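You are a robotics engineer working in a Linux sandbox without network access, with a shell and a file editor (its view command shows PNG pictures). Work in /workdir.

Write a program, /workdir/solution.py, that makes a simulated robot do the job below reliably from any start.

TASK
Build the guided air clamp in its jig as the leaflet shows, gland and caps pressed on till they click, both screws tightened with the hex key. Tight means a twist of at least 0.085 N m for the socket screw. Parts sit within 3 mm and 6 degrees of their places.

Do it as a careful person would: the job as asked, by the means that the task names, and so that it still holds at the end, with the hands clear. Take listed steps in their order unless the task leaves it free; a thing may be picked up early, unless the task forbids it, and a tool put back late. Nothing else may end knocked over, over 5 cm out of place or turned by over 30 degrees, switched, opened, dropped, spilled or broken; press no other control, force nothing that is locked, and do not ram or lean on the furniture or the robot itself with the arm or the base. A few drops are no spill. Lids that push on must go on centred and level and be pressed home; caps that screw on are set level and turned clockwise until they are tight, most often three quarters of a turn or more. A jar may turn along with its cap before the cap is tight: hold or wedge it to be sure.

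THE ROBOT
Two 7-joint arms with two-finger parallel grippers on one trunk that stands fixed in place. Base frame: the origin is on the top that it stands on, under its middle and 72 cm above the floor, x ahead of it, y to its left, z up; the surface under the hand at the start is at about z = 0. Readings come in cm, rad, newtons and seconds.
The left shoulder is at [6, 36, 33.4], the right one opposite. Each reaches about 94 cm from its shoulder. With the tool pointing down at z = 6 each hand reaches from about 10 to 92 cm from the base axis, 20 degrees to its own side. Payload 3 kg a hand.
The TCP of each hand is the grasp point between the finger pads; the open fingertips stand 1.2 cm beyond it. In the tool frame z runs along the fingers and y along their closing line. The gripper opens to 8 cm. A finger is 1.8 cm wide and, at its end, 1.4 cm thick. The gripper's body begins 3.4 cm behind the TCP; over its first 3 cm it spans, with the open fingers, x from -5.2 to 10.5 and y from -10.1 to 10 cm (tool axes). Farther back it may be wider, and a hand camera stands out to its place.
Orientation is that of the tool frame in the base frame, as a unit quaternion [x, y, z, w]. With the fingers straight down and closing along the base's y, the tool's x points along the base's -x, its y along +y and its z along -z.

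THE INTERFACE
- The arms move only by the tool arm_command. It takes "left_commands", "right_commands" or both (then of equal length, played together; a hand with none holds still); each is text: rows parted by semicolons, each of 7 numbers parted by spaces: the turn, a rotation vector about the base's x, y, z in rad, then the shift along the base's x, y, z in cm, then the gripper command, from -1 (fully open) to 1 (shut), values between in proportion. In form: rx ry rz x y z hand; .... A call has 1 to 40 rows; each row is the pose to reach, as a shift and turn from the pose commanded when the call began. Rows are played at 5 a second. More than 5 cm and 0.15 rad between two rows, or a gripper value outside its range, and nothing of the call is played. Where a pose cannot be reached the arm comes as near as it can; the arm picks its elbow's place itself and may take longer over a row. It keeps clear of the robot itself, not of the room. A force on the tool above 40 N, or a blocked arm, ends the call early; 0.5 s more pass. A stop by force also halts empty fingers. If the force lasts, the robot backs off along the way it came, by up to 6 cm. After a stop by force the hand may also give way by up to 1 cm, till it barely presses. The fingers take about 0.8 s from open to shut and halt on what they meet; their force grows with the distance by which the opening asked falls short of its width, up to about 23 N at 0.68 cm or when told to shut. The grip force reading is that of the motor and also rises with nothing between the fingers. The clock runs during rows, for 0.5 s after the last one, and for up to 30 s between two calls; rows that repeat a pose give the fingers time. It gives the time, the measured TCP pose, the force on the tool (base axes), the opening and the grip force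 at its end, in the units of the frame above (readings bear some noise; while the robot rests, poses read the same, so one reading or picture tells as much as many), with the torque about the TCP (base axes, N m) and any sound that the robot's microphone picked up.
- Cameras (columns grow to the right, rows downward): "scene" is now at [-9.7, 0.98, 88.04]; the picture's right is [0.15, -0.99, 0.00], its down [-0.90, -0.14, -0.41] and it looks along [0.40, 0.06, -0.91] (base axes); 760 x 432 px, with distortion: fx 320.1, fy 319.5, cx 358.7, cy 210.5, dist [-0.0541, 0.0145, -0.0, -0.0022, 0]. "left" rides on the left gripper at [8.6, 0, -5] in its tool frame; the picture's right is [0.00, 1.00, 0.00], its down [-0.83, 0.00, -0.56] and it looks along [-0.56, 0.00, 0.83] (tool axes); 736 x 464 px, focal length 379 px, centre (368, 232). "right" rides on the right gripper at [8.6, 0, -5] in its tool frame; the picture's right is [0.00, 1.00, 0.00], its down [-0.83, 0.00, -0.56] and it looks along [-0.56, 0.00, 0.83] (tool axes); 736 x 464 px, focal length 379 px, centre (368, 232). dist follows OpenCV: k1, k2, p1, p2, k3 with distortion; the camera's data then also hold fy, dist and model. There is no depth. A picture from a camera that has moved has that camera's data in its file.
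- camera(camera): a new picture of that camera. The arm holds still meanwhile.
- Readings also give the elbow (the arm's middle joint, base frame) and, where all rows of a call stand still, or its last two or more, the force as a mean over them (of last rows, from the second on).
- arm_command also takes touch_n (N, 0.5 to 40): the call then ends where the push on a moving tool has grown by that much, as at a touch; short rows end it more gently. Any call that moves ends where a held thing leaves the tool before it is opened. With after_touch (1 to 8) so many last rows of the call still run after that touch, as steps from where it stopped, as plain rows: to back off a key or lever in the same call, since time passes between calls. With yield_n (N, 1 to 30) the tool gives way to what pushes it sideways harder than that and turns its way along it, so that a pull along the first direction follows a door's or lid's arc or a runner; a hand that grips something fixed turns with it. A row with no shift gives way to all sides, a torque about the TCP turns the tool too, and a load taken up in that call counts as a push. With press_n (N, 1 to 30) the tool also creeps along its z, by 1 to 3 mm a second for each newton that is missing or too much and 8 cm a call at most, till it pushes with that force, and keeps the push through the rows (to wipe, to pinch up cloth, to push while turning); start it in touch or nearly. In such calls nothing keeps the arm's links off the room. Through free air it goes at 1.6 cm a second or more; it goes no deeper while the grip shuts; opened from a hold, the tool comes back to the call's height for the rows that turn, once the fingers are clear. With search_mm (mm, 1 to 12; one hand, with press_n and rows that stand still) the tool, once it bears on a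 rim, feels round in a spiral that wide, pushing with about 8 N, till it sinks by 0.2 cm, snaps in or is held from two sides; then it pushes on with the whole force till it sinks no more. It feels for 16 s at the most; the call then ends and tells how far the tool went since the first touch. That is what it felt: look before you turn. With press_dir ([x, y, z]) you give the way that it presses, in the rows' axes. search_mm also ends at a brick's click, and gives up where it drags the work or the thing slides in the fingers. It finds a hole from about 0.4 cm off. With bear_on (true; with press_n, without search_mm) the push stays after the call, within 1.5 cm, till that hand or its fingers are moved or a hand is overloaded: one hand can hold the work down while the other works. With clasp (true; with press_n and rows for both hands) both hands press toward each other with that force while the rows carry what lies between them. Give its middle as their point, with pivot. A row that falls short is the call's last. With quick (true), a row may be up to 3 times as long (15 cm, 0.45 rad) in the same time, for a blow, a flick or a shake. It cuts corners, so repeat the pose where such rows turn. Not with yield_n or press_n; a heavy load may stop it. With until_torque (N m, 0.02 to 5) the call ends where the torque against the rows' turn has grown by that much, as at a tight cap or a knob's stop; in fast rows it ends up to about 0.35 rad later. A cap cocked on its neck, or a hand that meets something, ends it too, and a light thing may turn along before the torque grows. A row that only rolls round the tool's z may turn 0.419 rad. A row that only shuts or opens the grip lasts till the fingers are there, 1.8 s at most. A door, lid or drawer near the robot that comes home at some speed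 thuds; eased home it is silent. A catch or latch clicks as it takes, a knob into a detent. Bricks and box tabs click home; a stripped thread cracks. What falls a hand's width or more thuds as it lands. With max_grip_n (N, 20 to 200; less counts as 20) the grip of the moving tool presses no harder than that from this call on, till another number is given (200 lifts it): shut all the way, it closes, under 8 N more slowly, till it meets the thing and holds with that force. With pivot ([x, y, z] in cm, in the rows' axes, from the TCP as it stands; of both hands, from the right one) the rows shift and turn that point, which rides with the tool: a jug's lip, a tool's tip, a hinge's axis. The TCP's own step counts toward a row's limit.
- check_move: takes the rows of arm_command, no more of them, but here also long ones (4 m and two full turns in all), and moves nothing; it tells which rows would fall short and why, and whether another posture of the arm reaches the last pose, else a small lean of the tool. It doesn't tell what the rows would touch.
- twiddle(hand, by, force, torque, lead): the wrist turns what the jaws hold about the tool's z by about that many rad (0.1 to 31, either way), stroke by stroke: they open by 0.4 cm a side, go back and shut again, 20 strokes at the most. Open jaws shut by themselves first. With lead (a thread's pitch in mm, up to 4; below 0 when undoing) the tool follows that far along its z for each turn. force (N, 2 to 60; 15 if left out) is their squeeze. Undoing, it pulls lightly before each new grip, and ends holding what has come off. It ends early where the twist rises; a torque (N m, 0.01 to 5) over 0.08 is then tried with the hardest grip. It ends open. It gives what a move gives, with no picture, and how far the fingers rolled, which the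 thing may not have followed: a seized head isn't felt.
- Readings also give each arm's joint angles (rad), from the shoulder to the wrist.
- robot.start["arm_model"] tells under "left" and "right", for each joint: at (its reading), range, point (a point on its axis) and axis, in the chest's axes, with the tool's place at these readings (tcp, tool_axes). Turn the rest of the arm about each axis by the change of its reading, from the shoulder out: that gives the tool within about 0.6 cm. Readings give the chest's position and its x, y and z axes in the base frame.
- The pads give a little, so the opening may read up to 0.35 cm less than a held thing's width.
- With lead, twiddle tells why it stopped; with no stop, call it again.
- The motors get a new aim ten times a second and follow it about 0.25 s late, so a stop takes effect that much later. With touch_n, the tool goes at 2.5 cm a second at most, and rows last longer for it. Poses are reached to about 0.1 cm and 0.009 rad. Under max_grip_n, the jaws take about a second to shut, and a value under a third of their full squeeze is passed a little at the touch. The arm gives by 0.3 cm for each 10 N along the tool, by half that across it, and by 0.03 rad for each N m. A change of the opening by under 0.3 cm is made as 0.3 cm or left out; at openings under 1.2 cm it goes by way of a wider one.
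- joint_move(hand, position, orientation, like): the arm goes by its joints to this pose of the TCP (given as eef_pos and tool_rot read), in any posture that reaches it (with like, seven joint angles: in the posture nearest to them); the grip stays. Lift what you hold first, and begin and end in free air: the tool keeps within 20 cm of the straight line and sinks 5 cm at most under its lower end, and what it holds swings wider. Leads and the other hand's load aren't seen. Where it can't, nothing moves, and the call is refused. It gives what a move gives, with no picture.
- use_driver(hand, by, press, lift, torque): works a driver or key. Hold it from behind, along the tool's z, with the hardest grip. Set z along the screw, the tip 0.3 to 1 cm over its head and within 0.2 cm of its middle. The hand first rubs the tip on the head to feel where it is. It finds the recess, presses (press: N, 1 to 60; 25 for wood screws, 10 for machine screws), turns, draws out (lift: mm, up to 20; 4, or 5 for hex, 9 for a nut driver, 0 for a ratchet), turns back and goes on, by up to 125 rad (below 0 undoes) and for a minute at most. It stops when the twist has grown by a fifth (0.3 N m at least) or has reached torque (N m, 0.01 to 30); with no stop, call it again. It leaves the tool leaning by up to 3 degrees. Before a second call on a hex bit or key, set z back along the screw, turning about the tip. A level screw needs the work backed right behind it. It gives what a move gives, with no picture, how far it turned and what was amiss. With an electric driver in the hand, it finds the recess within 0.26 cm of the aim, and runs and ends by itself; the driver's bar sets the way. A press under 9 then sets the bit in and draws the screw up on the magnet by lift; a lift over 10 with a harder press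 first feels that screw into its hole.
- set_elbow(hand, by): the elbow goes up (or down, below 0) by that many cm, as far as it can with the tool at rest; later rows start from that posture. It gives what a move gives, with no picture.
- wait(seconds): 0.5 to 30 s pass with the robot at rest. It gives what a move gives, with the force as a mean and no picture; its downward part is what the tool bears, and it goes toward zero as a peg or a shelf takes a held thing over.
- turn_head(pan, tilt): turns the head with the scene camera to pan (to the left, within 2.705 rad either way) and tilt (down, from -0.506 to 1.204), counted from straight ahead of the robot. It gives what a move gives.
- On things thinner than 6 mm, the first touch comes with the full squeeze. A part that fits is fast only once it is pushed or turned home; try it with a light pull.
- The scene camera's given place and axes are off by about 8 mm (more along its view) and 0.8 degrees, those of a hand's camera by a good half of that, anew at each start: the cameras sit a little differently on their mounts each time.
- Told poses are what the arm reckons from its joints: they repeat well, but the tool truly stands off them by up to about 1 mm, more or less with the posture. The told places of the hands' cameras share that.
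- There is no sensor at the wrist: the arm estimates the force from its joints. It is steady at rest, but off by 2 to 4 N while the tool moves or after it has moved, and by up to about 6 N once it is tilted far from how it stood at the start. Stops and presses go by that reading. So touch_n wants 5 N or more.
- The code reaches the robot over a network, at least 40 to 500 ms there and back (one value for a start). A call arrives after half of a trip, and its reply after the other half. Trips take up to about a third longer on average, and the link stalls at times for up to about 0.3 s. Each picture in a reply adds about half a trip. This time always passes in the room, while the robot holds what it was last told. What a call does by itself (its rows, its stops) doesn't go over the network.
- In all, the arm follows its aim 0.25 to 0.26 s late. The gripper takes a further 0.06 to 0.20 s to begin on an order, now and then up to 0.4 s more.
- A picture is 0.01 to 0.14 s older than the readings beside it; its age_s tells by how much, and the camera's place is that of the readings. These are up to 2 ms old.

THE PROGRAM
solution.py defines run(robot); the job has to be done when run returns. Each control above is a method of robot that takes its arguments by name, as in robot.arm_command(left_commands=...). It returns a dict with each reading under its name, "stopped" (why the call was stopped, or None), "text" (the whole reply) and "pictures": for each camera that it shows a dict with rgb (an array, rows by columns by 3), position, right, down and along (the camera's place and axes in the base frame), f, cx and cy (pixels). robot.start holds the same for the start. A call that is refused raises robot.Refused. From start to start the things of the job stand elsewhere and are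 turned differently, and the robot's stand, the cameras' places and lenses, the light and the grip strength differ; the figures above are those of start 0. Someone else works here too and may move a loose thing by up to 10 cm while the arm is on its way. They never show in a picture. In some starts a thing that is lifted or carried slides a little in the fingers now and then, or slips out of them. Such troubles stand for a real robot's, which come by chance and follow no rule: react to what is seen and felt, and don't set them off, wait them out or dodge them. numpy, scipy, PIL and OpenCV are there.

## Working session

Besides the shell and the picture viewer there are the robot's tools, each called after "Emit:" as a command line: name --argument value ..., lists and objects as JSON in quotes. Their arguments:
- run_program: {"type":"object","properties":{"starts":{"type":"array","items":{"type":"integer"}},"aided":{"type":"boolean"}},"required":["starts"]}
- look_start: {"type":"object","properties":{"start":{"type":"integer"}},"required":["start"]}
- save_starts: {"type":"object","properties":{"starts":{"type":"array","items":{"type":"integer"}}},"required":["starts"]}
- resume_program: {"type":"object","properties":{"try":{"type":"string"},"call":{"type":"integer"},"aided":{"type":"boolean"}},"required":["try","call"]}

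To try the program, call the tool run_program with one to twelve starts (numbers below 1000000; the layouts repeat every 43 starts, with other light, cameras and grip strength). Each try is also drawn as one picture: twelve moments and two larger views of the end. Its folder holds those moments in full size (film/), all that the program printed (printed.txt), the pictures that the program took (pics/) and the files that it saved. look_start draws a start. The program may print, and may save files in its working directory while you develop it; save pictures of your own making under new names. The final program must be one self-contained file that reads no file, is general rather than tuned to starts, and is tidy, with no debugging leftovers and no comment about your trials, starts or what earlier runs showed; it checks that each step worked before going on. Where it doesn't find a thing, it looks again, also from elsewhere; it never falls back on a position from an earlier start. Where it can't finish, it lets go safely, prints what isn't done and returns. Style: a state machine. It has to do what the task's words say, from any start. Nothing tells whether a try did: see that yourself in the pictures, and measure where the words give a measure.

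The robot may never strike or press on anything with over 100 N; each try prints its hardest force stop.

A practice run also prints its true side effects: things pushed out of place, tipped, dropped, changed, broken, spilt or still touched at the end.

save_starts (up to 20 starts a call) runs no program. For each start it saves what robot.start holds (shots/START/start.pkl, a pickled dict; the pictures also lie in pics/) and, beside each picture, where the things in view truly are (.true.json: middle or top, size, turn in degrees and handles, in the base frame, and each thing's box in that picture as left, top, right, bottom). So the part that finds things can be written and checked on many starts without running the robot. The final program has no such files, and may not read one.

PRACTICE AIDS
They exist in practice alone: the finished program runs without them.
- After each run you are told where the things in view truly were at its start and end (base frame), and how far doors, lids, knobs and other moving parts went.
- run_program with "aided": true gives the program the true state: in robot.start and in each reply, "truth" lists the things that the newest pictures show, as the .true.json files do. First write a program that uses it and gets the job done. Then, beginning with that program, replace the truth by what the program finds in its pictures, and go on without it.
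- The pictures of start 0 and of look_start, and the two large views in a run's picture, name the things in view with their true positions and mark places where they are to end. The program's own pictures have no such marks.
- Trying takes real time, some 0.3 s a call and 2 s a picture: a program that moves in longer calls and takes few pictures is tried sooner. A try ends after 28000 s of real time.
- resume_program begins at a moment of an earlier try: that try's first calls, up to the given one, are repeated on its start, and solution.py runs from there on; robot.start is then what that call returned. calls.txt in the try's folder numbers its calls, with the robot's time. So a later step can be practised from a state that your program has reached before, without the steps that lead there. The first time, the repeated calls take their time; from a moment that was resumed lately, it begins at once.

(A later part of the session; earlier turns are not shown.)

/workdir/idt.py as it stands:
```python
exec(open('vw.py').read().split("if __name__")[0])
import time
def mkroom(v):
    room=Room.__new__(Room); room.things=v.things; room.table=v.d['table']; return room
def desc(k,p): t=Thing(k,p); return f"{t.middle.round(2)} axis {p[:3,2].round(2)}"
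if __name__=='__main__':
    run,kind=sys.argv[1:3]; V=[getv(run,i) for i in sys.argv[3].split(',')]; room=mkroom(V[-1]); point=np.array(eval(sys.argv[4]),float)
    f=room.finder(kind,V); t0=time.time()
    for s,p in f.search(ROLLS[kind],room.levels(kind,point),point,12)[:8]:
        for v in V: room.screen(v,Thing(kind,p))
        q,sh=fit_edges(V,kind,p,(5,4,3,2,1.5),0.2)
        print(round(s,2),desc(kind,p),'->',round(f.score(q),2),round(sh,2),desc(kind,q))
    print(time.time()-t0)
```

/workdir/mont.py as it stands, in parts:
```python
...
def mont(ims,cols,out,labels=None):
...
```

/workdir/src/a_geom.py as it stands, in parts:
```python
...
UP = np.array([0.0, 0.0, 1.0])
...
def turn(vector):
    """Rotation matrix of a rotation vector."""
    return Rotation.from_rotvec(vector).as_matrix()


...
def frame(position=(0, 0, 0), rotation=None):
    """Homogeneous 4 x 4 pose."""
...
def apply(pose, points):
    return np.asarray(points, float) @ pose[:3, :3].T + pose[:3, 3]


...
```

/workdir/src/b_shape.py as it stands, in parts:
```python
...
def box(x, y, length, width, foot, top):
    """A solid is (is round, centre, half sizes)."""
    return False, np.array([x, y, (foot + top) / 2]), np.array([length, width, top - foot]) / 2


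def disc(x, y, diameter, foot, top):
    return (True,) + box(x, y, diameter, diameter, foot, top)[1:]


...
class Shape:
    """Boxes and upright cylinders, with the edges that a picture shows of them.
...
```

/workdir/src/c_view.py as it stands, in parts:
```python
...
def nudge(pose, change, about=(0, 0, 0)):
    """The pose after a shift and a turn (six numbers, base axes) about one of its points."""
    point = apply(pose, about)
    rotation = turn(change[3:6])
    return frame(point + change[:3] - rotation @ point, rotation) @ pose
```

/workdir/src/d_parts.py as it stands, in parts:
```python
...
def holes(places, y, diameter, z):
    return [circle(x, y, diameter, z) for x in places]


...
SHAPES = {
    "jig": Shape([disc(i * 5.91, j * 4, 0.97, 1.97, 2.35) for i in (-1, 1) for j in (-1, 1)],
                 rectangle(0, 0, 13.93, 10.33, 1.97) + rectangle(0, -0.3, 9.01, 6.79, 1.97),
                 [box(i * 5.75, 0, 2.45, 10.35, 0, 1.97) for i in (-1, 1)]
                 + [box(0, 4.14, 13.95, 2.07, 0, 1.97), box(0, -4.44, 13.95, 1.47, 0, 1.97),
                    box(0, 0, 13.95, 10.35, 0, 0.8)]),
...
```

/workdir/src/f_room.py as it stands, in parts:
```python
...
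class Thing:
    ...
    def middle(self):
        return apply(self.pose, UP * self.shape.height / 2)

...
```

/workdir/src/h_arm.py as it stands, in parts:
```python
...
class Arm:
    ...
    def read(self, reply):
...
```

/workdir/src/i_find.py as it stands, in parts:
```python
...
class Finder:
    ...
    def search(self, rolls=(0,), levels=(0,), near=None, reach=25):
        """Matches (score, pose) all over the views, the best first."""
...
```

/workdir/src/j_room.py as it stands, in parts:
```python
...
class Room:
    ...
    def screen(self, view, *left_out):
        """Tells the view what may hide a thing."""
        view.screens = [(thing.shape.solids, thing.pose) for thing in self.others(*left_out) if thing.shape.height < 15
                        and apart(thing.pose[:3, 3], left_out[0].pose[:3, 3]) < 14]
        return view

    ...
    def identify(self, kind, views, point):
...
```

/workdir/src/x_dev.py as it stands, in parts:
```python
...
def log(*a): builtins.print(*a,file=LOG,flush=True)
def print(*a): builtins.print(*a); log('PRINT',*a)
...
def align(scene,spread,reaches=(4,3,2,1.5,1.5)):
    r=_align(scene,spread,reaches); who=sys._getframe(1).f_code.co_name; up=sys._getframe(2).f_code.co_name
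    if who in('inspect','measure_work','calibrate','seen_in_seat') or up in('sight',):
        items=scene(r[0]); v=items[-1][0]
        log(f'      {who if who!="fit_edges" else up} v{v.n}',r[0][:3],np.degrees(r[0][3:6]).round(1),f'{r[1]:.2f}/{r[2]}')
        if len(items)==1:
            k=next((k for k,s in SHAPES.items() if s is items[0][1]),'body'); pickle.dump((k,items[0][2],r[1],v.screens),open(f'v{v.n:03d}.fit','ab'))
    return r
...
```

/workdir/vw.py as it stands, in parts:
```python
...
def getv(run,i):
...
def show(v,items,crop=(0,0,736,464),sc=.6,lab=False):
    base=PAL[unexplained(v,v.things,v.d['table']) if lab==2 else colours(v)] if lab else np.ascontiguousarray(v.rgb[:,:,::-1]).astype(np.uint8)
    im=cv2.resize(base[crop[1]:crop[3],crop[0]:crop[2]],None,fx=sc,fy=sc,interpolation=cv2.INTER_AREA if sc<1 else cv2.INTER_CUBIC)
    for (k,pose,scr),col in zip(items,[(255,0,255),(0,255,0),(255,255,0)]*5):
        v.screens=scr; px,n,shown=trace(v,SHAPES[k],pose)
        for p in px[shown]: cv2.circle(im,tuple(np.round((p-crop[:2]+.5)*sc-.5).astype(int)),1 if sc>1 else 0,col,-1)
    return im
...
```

```bash
cd /workdir && awk '/key slipped/{f=1} f' runs/063_start93/log.txt | grep -v "roll\|REFUSED" | cut -c1-175 | head -120
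```

```text
PRINT The key slipped out of the fingers.
back_off call 566 t=1198 
search call 567 t=1200 
   SEEK key [24.67  2.87  7.03] -> (array([34.19, 10.82,  1.01]), 'tilt', 90, '') v104
choose call 579 t=1218 key
   PLAN key right seat c5.8 tilt 20 from [34.19 10.82  1.01] grip [-0.    0.54 13.53] w 6.32
grasp call 586 t=1235 
      sight v106 [0.12 0.   0.  ] [ 0.  -0.   1.4] 0.74/106
      [3 ] z=1.54 err [ 0.    0.   -0.02] f [0.7, 1.1, -0.5] w 6.36   
insert call 594 t=1261 
      measure_work v107 [0. 0. 0.] [0. 0. 0.] 0.00/0
      measure_work v107 [0. 0. 0.] [0. 0. 0.] 0.00/0
      [13 touch_=6.0] z=18.59 err [-0.    0.05  1.2 ] f [-2.6, -1.1, 0.3] w 6.36 stopped in row 6 (right hand): the force on the tool changed  
      height 4.60
      [13 touch_=6.0] z=18.61 err [ 0.02 -0.04  1.22] f [-2.9, 0.6, 1.4] w 6.36 stopped in row 5 (right hand): the force on the tool changed  
      height 4.62
      [13 touch_=6.0] z=18.63 err [ 0.   -0.02  1.24] f [-4.1, -0.1, 0.7] w 6.36 stopped in row 5 (right hand): the force on the tool changed  
      height 4.64
      [13 touch_=6.0] z=18.60 err [0.   0.05 1.21] f [-1.6, -1.3, 1.4] w 6.36 stopped in row 6 (right hand): the force on the tool changed  
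      height 4.61
      [13 touch_=6.0] z=18.61 err [0.03 0.02 1.22] f [-1.8, -0.9, 0.2] w 6.36 stopped in row 6 (right hand): the force on the tool changed  
      height 4.62
      [13 touch_=6.0] z=18.60 err [ 0.01 -0.03  1.21] f [-3.2, -1.4, -0.2] w 6.36 stopped in row 6 (right hand): the force on the tool changed  
      height 4.61
      [14 touch_=6.0] z=18.60 err [-0.01  0.01  1.21] f [-2.9, 0.6, -0.5] w 6.36 stopped in row 6 (right hand): the force on the tool changed  
      height 4.61
      [13 touch_=6.0] z=18.62 err [0.06 0.   1.23] f [-3.0, 0.0, -0.4] w 6.36 stopped in row 5 (right hand): the force on the tool changed  
      height 4.63
      height 0.07
check_seat call 626 t=1306 
      measure_work v108 [0. 0. 0.] [0. 0. 0.] 0.00/0
      measure_work v108 [0. 0. 0.] [0. 0. 0.] 0.00/0
      seen_in_seat v108 [0.02 0.05 0.  ] [] 0.14/96
      seen_in_seat v108 [ 0.    0.05 -0.05] [] 0.20/97
      SEAT key None v108
      measure_work v109 [-0.02  0.03 -0.03] [ 0. -0.  0.] 0.88/136
      seen_in_seat v109 [-0.05  0.01  0.06] [] 0.16/69
      seen_in_seat v109 [ 0.02  0.   -0.02] [] 0.21/71
      SEAT key None v109
   SEEK key [ 44.05 -27.1    7.44] -> (array([ 38.81, -25.52,   7.18]), 'tilt', 180, '') v113
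choose call 639 t=1321 key
   PLAN key left aside [ 28.   -25.02   1.  ] c10.5 tilt 55 from [ 38.81 -25.52   7.18] grip [-0.    1.05  8.62] w 0.55
grasp call 646 t=1352 
      sight v115 [ 0.02  0.04 -0.  ] [-0.   0.   0.1] 0.67/84
      sight v115 [ 0.02  0.04 -0.  ] [-0.   0.   0.1] 0.68/84
      [3 ] z=5.55 err [0.   0.   0.01] f [-1.5, -0.7, -1.0] w 0.41   
set_down call 654 t=1373 
      height -0.24
      sight v117 [ 0.02  0.03 -0.01] [-0.  -0.  -0.3] 0.82/116
choose call 662 t=1388 key
   PLAN key left seat c6.1 tilt -20 from [ 28.08 -17.98   1.02] grip [ 0.    0.94 13.18] w 6.32
grasp call 665 t=1393 
      sight v119 [-0.    0.52 -0.02] [ 0.1 -0.   0.1] 0.95/108
      [3 ] z=1.96 err [0.01 0.   0.02] f [-1.3, -1.3, -0.1] w 6.32   
insert call 673 t=1418 
      measure_work v120 [0.01 0.1  0.01] [ 0.   0.  -0.2] 0.84/85
      [15 touch_=6.0] z=18.72 err [ 0.06 -0.04  1.7 ] f [-1.0, 0.2, 1.2] w 6.32 stopped in row 4 (left hand): the force on the tool changed   
      height 5.10
      [15 touch_=6.0] z=18.73 err [ 0.08 -0.01  1.71] f [-0.8, -0.5, 0.5] w 6.32 stopped in row 4 (left hand): the force on the tool changed   
      height 5.11
      [15 touch_=6.0] z=18.72 err [-0.01  0.02  1.7 ] f [-1.5, 0.7, 1.0] w 6.32 stopped in row 4 (left hand): the force on the tool changed   
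      height 5.10
      [15 touch_=6.0] z=18.74 err [ 0.14 -0.04  1.72] f [-1.4, 0.4, 1.0] w 6.32 stopped in row 4 (left hand): the force on the tool changed   
      height 5.12
      [15 touch_=6.0] z=18.73 err [0.02 0.06 1.71] f [-2.0, 0.9, 3.0] w 6.32 stopped in row 4 (left hand): the force on the tool changed   
      height 5.11
      [2 ] z=18.73 err [-0.19 -0.11  0.21] f [-3.4, 0.1, 9.6] w 6.32   
      [15 touch_=6.0] z=18.74 err [-0.14 -0.09  1.72] f [-1.3, 1.5, 2.5] w 6.32 stopped in row 4 (left hand): the force on the tool changed   
      height 5.12
      [15 touch_=6.0] z=18.71 err [0.14 0.03 1.69] f [-0.8, 2.1, 2.5] w 6.32 stopped in row 5 (left hand): the force on the tool changed   
      height 5.09
      [14 touch_=6.0] z=18.71 err [ 0.05 -0.08  1.69] f [-0.9, 0.9, 1.0] w 6.32 stopped in row 4 (left hand): the force on the tool changed   
      height 5.09
      [14 touch_=6.0] z=18.63 err [-0.07 -0.02  1.61] f [-1.2, 1.1, 2.7] w 6.32 stopped in row 5 (left hand): the force on the tool changed   
      height 5.00
      height 0.04
check_seat call 708 t=1465 
      measure_work v121 [ 0.01  0.08 -0.  ] [ 0.  -0.  -0.1] 1.00/72
      seen_in_seat v121 [-0.02 -0.   -0.01] [] 0.11/53
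      seen_in_seat v121 [ 0.05 -0.02  0.04] [] 0.10/60
      SEAT key None v121
      measure_work v122 [ 0.    0.04 -0.  ] [ 0.   0.  -0.3] 1.00/115
      seen_in_seat v122 [-0.02  0.01  0.03] [] 0.07/67
      seen_in_seat v122 [-0.02  0.    0.02] [] 0.16/69
      SEAT key None v122
   SEEK key [ 44.05 -27.1    7.44] -> (array([ 58.98, -33.95,   0.99]), 'tilt', 90, '') v126
choose call 721 t=1482 key
   PLAN key right aside [ 57.51 -54.08   1.  ] c9.2 tilt 40 from [ 58.98 -33.95   0.99] grip [0.  1.  8.1] w 0.55
      [9 ] z=36.03 err [-0.12  0.14 -2.04] f [1.2, -0.7, -0.9] w 7.99   
grasp call 729 t=1512 
      sight v128 [ 0.03 -0.08  0.  ] [ 0.   0.  -0.1] 0.79/72
      [3 ] z=1.93 err [-0.01  0.    0.  ] f [-1.7, -0.9, -0.9] w 0.41   
set_down call 737 t=1532 
      height -0.25
      sight v130 [-0.07  0.08  0.  ] [ 0.   0.  -0.7] 0.52/73
      sight v130 [-0.07  0.08  0.  ] [ 0.   0.  -0.7] 0.52/73
choose call 745 t=1547 key
   PLAN key right seat c4.6 tilt 40 from [ 54.01 -47.96   1.06] grip [ 0.    0.6  13.18] w 6.32
grasp call 748 t=1552 
      sight v132 [ 0.02  0.02 -0.  ] [0.  0.  0.6] 0.82/119
      [3 ] z=1.79 err [0.01 0.   0.02] f [-1.2, 0.9, -3.0] w 6.36   
insert call 756 t=1576 
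      measure_work v133 [0. 0. 0.] [0. 0. 0.] 0.00/0
      measure_work v133 [0. 0. 0.] [0. 0. 0.] 0.00/0
      [14 touch_=6.0] z=18.18 err [ 0.01 -0.04  1.12] f [-4.2, -1.7, 0.6] w 6.36 stopped in row 7 (right hand): the force on the tool changed  
      height 4.52
      height 0.05
check_seat call 767 t=1594 
      measure_work v134 [ 0.06 -0.01 -0.02] [-0. -0. -0.] 1.00/5
      seen_in_seat v134 [ 0.07 -0.04 -0.07] [] 0.54/74
      seen_in_seat v134 [-0.01  0.02 -0.06] [] 0.25/76
      SEAT key -0.07 v134
choose call 769 t=1597 key
   PLAN key left seat c0.6 tilt 0 from [ 44.05 -27.1    7.44] grip [ 0.    0.   13.45] w 1.92
grasp call 776 t=1614 
      sight v136 [ 0.06  0.19 -0.01] [-0.  -0.  -0.2] 0.81/52
      [3 ] z=13.86 err [0.   0.   0.02] f [-0.4, -0.9, -1.0] w 1.97   
aim_key call 784 t=1632 
      inspect v137 [0.07 0.04 0.05] [ 0.2 -1.2  0.1] 0.79/70
      inspect v137 [-0.1   0.01 -0.04] [ 0.  -0.9  0. ] 0.64/75
```

```bash
cd /workdir && cat > t7.py <<'E'
exec(open('vw.py').read().split("if __name__")[0])
run=sys.argv[1]
for i in sys.argv[2].split(','):
    v=getv(run,i); T=[t for t in v.d['truth'] if 'key' in t['name']]
    h=v.d['held']
    s=''
    if h:
        p=v.tool@h[1]; s=f"belief mid {Thing('key',p).middle.round(2)} axis {p[:3,2].round(3)} tool z {v.tool[:3,2].round(2)} x {v.tool[:3,0].round(2)}"
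    print(i,s,[{k:t[k] for k in t if k in('centre','tilt','yaw','size')} for t in T])
E
python t7.py 063_start93 104,105,106,107,108,119,120,121,132,133,134; python vw.py 063_start93 106,107,119,120,132,133 "(0,0,736,464)" 0.66
```

```text
104  []
105  []
106  []
107 belief mid [ 44.06 -27.14  13.06] axis [-0.003  0.004  1.   ] tool z [-0.88  0.32 -0.35] x [ 0.32 -0.12 -0.94] []
108  []
119  []
120 belief mid [ 43.98 -27.15  13.11] axis [-0.003 -0.006  1.   ] tool z [ 0.88 -0.32 -0.35] x [ 0.32 -0.12  0.94] []
121  []
132  []
133 belief mid [ 44.13 -27.2   13.06] axis [-0.002  0.004  1.   ] tool z [-0.71  0.26 -0.66] x [ 0.61 -0.23 -0.76] []
134  []
```

View /workdir/v/a.png

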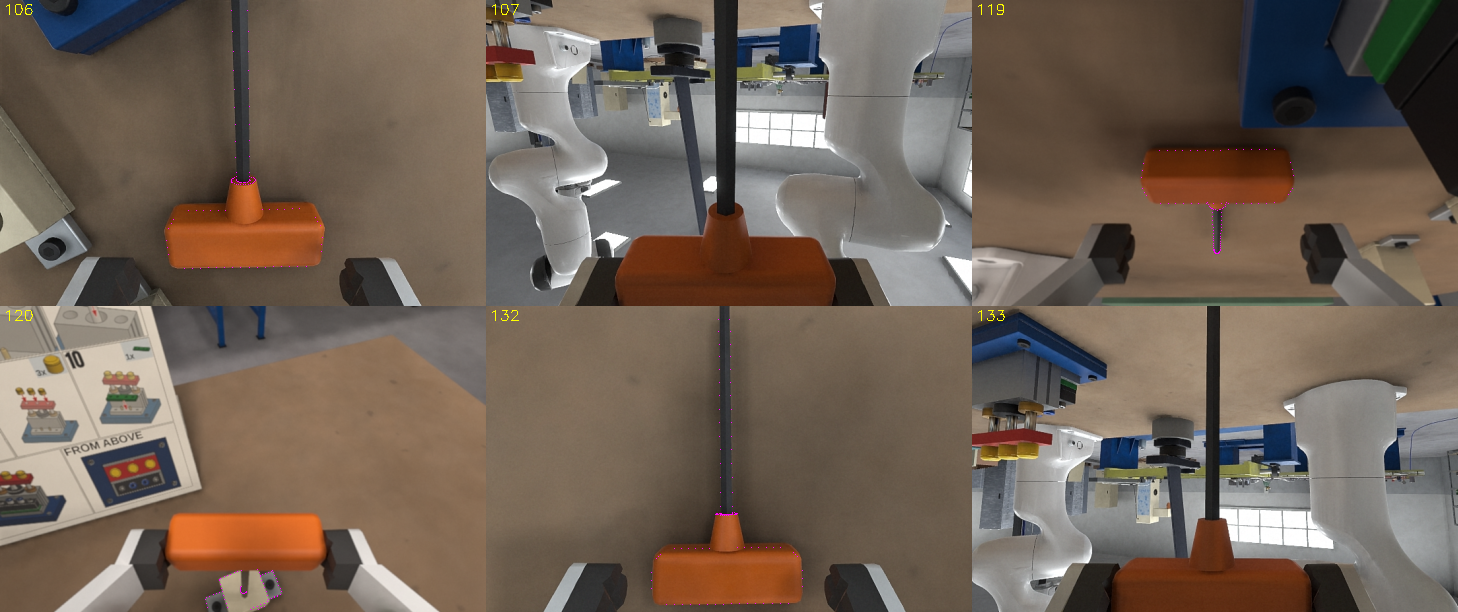

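```bash
cd /workdir && cat > t8.py <<'E'
exec(open('vw.py').read().split("if __name__")[0])
run=sys.argv[1]; ims=[]
for i in sys.argv[2].split(','):
    v=getv(run,i); h=v.d['held'][1]; S=SHAPES['key']; best=[]
    pivot=apply(h,(0,0,13.2))
    for pitch in (-0.2,-0.1,0,0.1,0.2):
        def ch(c): return frame(pivot+c[:3],turn(c[3:]+(0,pitch,0)))@frame(-pivot)@h
        vals,share,count=align(lambda c:[(v,S,v.tool@ch(c),v.pose)],[0.1,0.03,0.1,0.005,0.06,0.005],(12,8,6,4,3,2,1.5,1.5))
        p=v.tool@ch(vals); d=p[:3,3]-(v.tool@h)[:3,3]
        print(i,pitch,vals[:3].round(2),np.degrees(vals[3:]+(0,pitch,0)).round(1),round(share,2),count,'tip moved',d.round(2)); best.append((share,p))
    crop=(150,0,590,464)
    ims.append(show(v,[('key',v.tool@h,[]),('key',max(best,key=lambda b:b[0])[1],[])],crop,1.1))
mont(ims,3,'v/a.png',sys.argv[2].split(','))
E
python t8.py 063_start93 107,120,133
```

```text
107 -0.2 [ 0.1  -0.    0.13] [ 0.1  0.5 -0.1] 0.34 77 tip moved [ 0.04  0.01 -0.14]
107 -0.1 [-0.01 -0.01 -0.08] [-0.   1.2  0.1] 0.55 75 tip moved [ 0.34 -0.12  0.04]
107 0 [ 0.07 -0.    0.05] [ 0.   6.6 -0.1] 0.73 75 tip moved [ 1.41 -0.48  0.01]
107 0.1 [ 0.08 -0.    0.15] [ 0.1  9.1 -0.1] 0.79 75 tip moved [ 1.86 -0.63  0.05]
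107 0.2 [ 0.09 -0.    0.16] [ 0.   9.5 -0.1] 0.83 75 tip moved [ 1.94 -0.66  0.05]
120 -0.2 [-0.11  0.    0.08] [ 0.  -2.   0.2] 0.82 87 tip moved [-0.38  0.18 -0.12]
120 -0.1 [-0.1   0.    0.08] [ 0.  -2.   0.2] 0.79 87 tip moved [-0.38  0.18 -0.11]
120 0 [-0.1   0.    0.07] [ 0.  -2.   0.2] 0.81 85 tip moved [-0.38  0.18 -0.11]
120 0.1 [-0.02 -0.01  0.02] [-0.   1.4  0.1] 0.74 72 tip moved [ 0.33 -0.08 -0.02]
120 0.2 [-0.01 -0.01  0.01] [-0.   1.8  0.2] 0.71 72 tip moved [ 0.4 -0.1 -0. ]
133 -0.2 [ 0.01 -0.    0.01] [ 0.  -9.1 -0. ] 0.6 95 tip moved [-1.95  0.75  0.15]
133 -0.1 [-0.02 -0.   -0.01] [-0. -5.  0.] 0.66 94 tip moved [-1.08  0.4   0.07]
133 0 [0.06 0.02 0.13] [-0.1  5.5  0.2] 0.52 84 tip moved [ 1.11 -0.48 -0.06]
133 0.1 [0.08 0.02 0.11] [-0.1  6.1  0.2] 0.54 84 tip moved [ 1.27 -0.54 -0.06]
133 0.2 [ 0.11 -0.03  0.1 ] [ 0.   6.7 -0.1] 0.51 84 tip moved [ 1.47 -0.5  -0.05]
```

View /workdir/v/a.png

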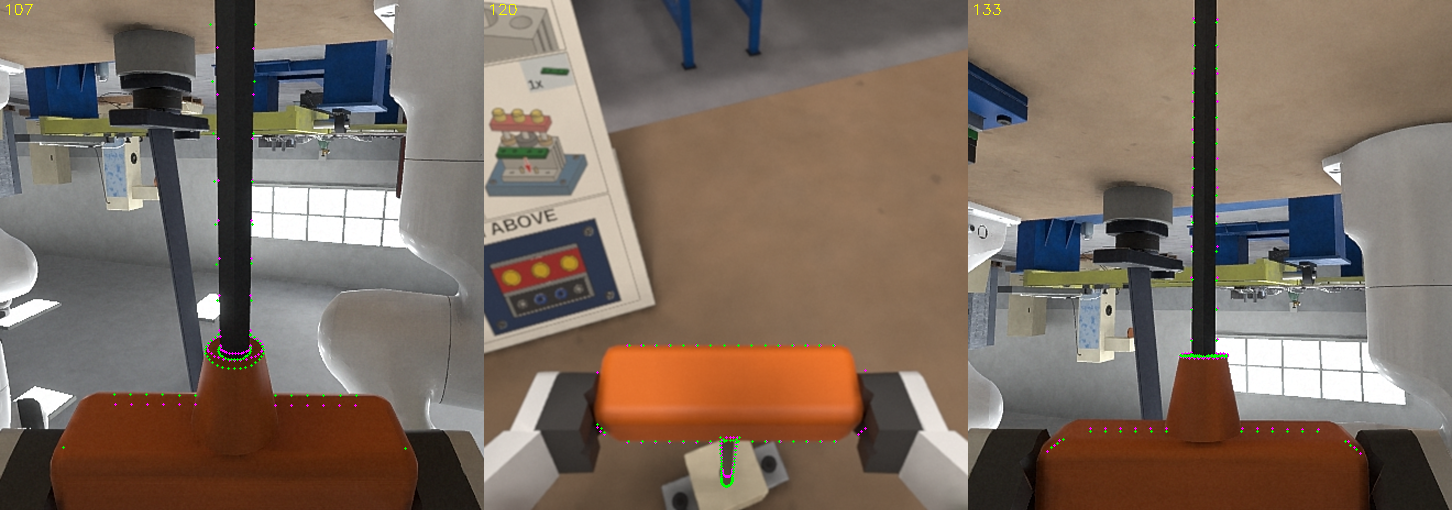

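```bash
cd /workdir && cat > t9.py <<'E'
import glob,re
for d in sorted(glob.glob('runs/06[13]*')):
    L=open(d+'/log.txt').read().split('\n'); out=[]
    blocks=re.split(r'\nstroke call','\n'.join(L))[1:]
    for b in blocks:
        if 'torque grew' in b.split('depth')[0]:
            h=b.split('depth')[0]
            r=re.findall(r'roll (\S+) T (\S+)',h); row=re.search(r'until_=0.4.*?row (\d+)',h)[1]
            out.append(f"[{r[0][1]}|r{row} "+' '.join(t for a,t in r[1:] if float(a)<0)[-22:]+'|'+[t for a,t in r[1:] if float(a)>0][0]+' d'+re.search(r'depth (\S+)',b)[1]+('*' if 'next_with_key' in b else '')+']')
    print(d[9:],*out)
E
python t9.py | cut -c1-220
cat > t10.py <<'E'
exec(open('idt.py').read().split("if __name__=='__main__':\n    run,kind")[0])
def mk(bot,top,w,l,r):
    c=r-r/2**.5
    return Shape([box(0,0,l-2*c,w-2*c,bot+c,top-c),disc(0,0,0.55,0,10.55)],holes([0],0,1,10.55),[disc(0,0,1,10.55,bot+c)],SHAPES['key'].hulls,rounding=r)
cases=[('063_start93',[102,103,104],(34.19,10.82,1)),('063_start93',[111,112,113],(38.8,-25.5,7)),('063_start93',[124,125,126],(59,-34,1)),('063_start69',[110,111,112],(43.8,-27.1,7.4)),('056_start55',[107,108,109],(12.2,-12.2,1))]
C=[]
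for run,ids,pt in cases:
    V=[getv(run,i) for i in ids]; room=mkroom(V[-1]); p=room.identify('key',V,np.array(pt,float))
    for v in V: room.screen(v,Thing('key',p))
    C.append((V,p))
for v,i in ((106,0),(132,None),(119,None)):
    v=getv('063_start93',v); C.append(([v],v.fits[0][1]))
for par in [(12.2,14.2,2,6.4,.5),(12.0,14.2,2,6.4,.5),(12.1,14.2,2,6.4,.5),(12.0,14.2,2,6.4,.4),(12.0,14.2,2,6.4,.6),(12.0,14.1,2,6.4,.5),(12.0,14.0,2,6.4,.4),(12.2,14.2,2,6.4,.3),(11.9,14.2,2,6.4,.5)]:
    S=mk(*par); out=[]
    for V,p in C:
        vals,sh,n=align(lambda c:[(v,S,nudge(p,c,UP*7),v.pose) for v in V],[.3,.3,.03,.004,.004,.03],(8,5,4,3,2,1.5))
        out.append(f'{sh:.2f}({np.linalg.norm(vals[:2]):.2f})')
    print(par,*out)
E
python t10.py
```

```text
start103
start27 [-0.05|r24 -0.04 0.22 0.49|0.0 d4.95*] [-0.14|r21 0.01 -0.03 0.13 0.29|-0.1 d4.92*]
start28 [-0.11|r24  -0.15 -0.05 0.15 0.45|0.08 d4.97*] [-0.07|r24 -0.19 -0.19 -0.02 0.39|-0.24 d4.89*]
start29 [-0.01|r13 0.09 0.11 0.17 0.53|-0.02 d4.97*] [0.13|r22 0.23 0.21 0.45 0.71|0.09 d4.90*]
start30 [-0.14|r24 05 0.16 0.17 0.26 0.37|0.05 d4.96*] [0.12|r7 0.21 0.06 0.49 0.74|-0.07 d4.99*]
start31 [0.05|r20 0.3 0.39 0.31 0.4 0.39|-0.01 d4.93*] [0.07|r22 02 0.01 0.24 0.39 0.44|0.1 d4.95*]
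start32 [0.08|r13 38 0.27 0.33 0.36 0.47|0.08 d4.95*] [-0.1|r23 -0.06 -0.04 0.07 0.36|-0.11 d4.99*]
start33 [-0.15|r7  -0.1 -0.18 -0.06 0.22|-0.11 d5.03*] [-0.22|r21  -0.15 -0.02 0.04 0.31|-0.17 d4.93*]
start37 [-0.05|r8 12 0.28 0.29 0.28 0.53|-0.31 d5.09*] [0.1|r20 .0 0.12 0.29 0.41 0.43|0.1 d5.13*]
start38 [0.14|r22 0.12 0.12 0.26 0.59|0.04 d4.99*] [0.32|r21 28 0.49 0.53 0.62 0.73|0.07 d5.01*]
start52 [0.05|r22 01 0.11 0.34 0.31 0.47|0.0 d4.81*] [-0.05|r24  -0.08 -0.08 0.01 0.32|0.0 d4.55*]
start63 [0.01|r24 -0.06 0.12 0.08 0.55|0.05 d4.93*] [0.02|r24 0.11 0.33 0.53|0.07 d4.98*]
start106 [-0.01|r24 0.06 0.04 0.33|-0.03 d4.94*] [-0.03|r7 06 0.1 -0.04 0.17 0.61|-0.06 d4.94*]
start146 [0.06|r7 0.12 -0.07 0.14 0.48|0.01 d4.93*] [-0.17|r23 0.12 0.24|0.13 d4.78*]
start40 [0.01|r21 0.0 0.03 0.4|0.0 d4.94*] [0.07|r24 -0.02 0.01 0.32 0.54|-0.02 d4.98*]
start42 [0.16|r8 11 0.22 0.23 0.31 0.59|0.22 d4.90*] [0.15|r23 21 0.15 0.13 0.18 0.63|0.19 d4.75*]
start64 [-0.12|r16 0.27 0.29|0.22 d5.23*] [0.07|r3 0.19 0.37|0.15 d5.09*]
start69 [-0.12|r16 12 0.19 0.14 0.12 0.17|-0.15 d4.80] [-0.04|r24  -0.19 -0.15 0.07 0.32|-0.19 d4.82*] [-0.22|r20 -0.08 0.09 0.22|-0.17 d4.83*]
start87 [0.13|r21 0.14 0.09 0.55|0.1 d4.91*] [-0.01|r7 .15 0.21 0.2 0.16 0.51|0.16 d4.99*]
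start89 [-0.1|r9 -0.08 0.36|-0.08 d4.80*] [-0.2|r16 0.24|0.16 d5.56] [-0.18|r10 -0.08 -0.07 0.01 0.32|-0.09 d4.74*]
start91 [0.08|r24 09 0.13 0.14 0.34 0.45|0.0 d5.04*] [-0.03|r21 .08 0.05 0.16 0.3 0.37|-0.02 d4.90*]
start93 [0.21|r13 31 0.16 0.16 0.18 0.61|0.17 d4.99*] [0.18|r13 15 0.26 0.23 0.35 0.67|0.15 d4.98*]
start95 [0.18|r14 .0 0.08 0.01 0.21 0.46|-0.09 d4.92*] [-0.06|r23 5 0.02 -0.05 0.12 0.35|-0.05 d4.89*]
start98 [0.17|r10 09 0.43 0.46 0.51 0.45|0.1 d5.07*] [0.1|r22 11 0.14 0.14 0.29 0.68|0.09 d5.01*]
(12.2, 14.2, 2, 6.4, 0.5) 0.64(0.01) 0.80(0.00) 0.73(0.00) 0.66(0.00) 0.72(0.00) 0.73(0.00) 0.80(0.00) 0.95(0.01)
(12.0, 14.2, 2, 6.4, 0.5) 0.69(0.02) 0.86(0.00) 0.84(0.00) 0.78(0.01) 0.77(0.01) 0.69(0.00) 0.90(0.01) 0.83(0.01)
(12.1, 14.2, 2, 6.4, 0.5) 0.63(0.01) 0.84(0.00) 0.79(0.01) 0.69(0.00) 0.78(0.01) 0.70(0.00) 0.80(0.01) 0.94(0.01)
(12.0, 14.2, 2, 6.4, 0.4) 0.72(0.02) 0.87(0.00) 0.84(0.01) 0.77(0.01) 0.80(0.00) 0.77(0.08) 0.85(0.01) 0.78(0.07)
(12.0, 14.2, 2, 6.4, 0.6) 0.66(0.01) 0.84(0.00) 0.82(0.01) 0.67(0.01) 0.78(0.00) 0.71(0.03) 0.84(0.01) 0.95(0.08)
(12.0, 14.1, 2, 6.4, 0.5) 0.65(0.01) 0.86(0.00) 0.75(0.01) 0.66(0.00) 0.66(0.02) 0.54(0.03) 0.77(0.02) 0.98(0.09)
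(12.0, 14.0, 2, 6.4, 0.4) 0.59(0.02) 0.87(0.00) 0.72(0.01) 0.69(0.01) 0.64(0.02) 0.56(0.00) 0.69(0.01) 0.78(0.12)
(12.2, 14.2, 2, 6.4, 0.3) 0.61(0.04) 0.83(0.01) 0.81(0.05) 0.63(0.02) 0.80(0.06) 0.66(0.09) 0.65(0.04) 0.76(0.02)
(11.9, 14.2, 2, 6.4, 0.5) 0.72(0.01) 0.86(0.00) 0.79(0.01) 0.79(0.00) 0.71(0.02) 0.81(0.01) 0.79(0.00) 0.84(0.01)
```

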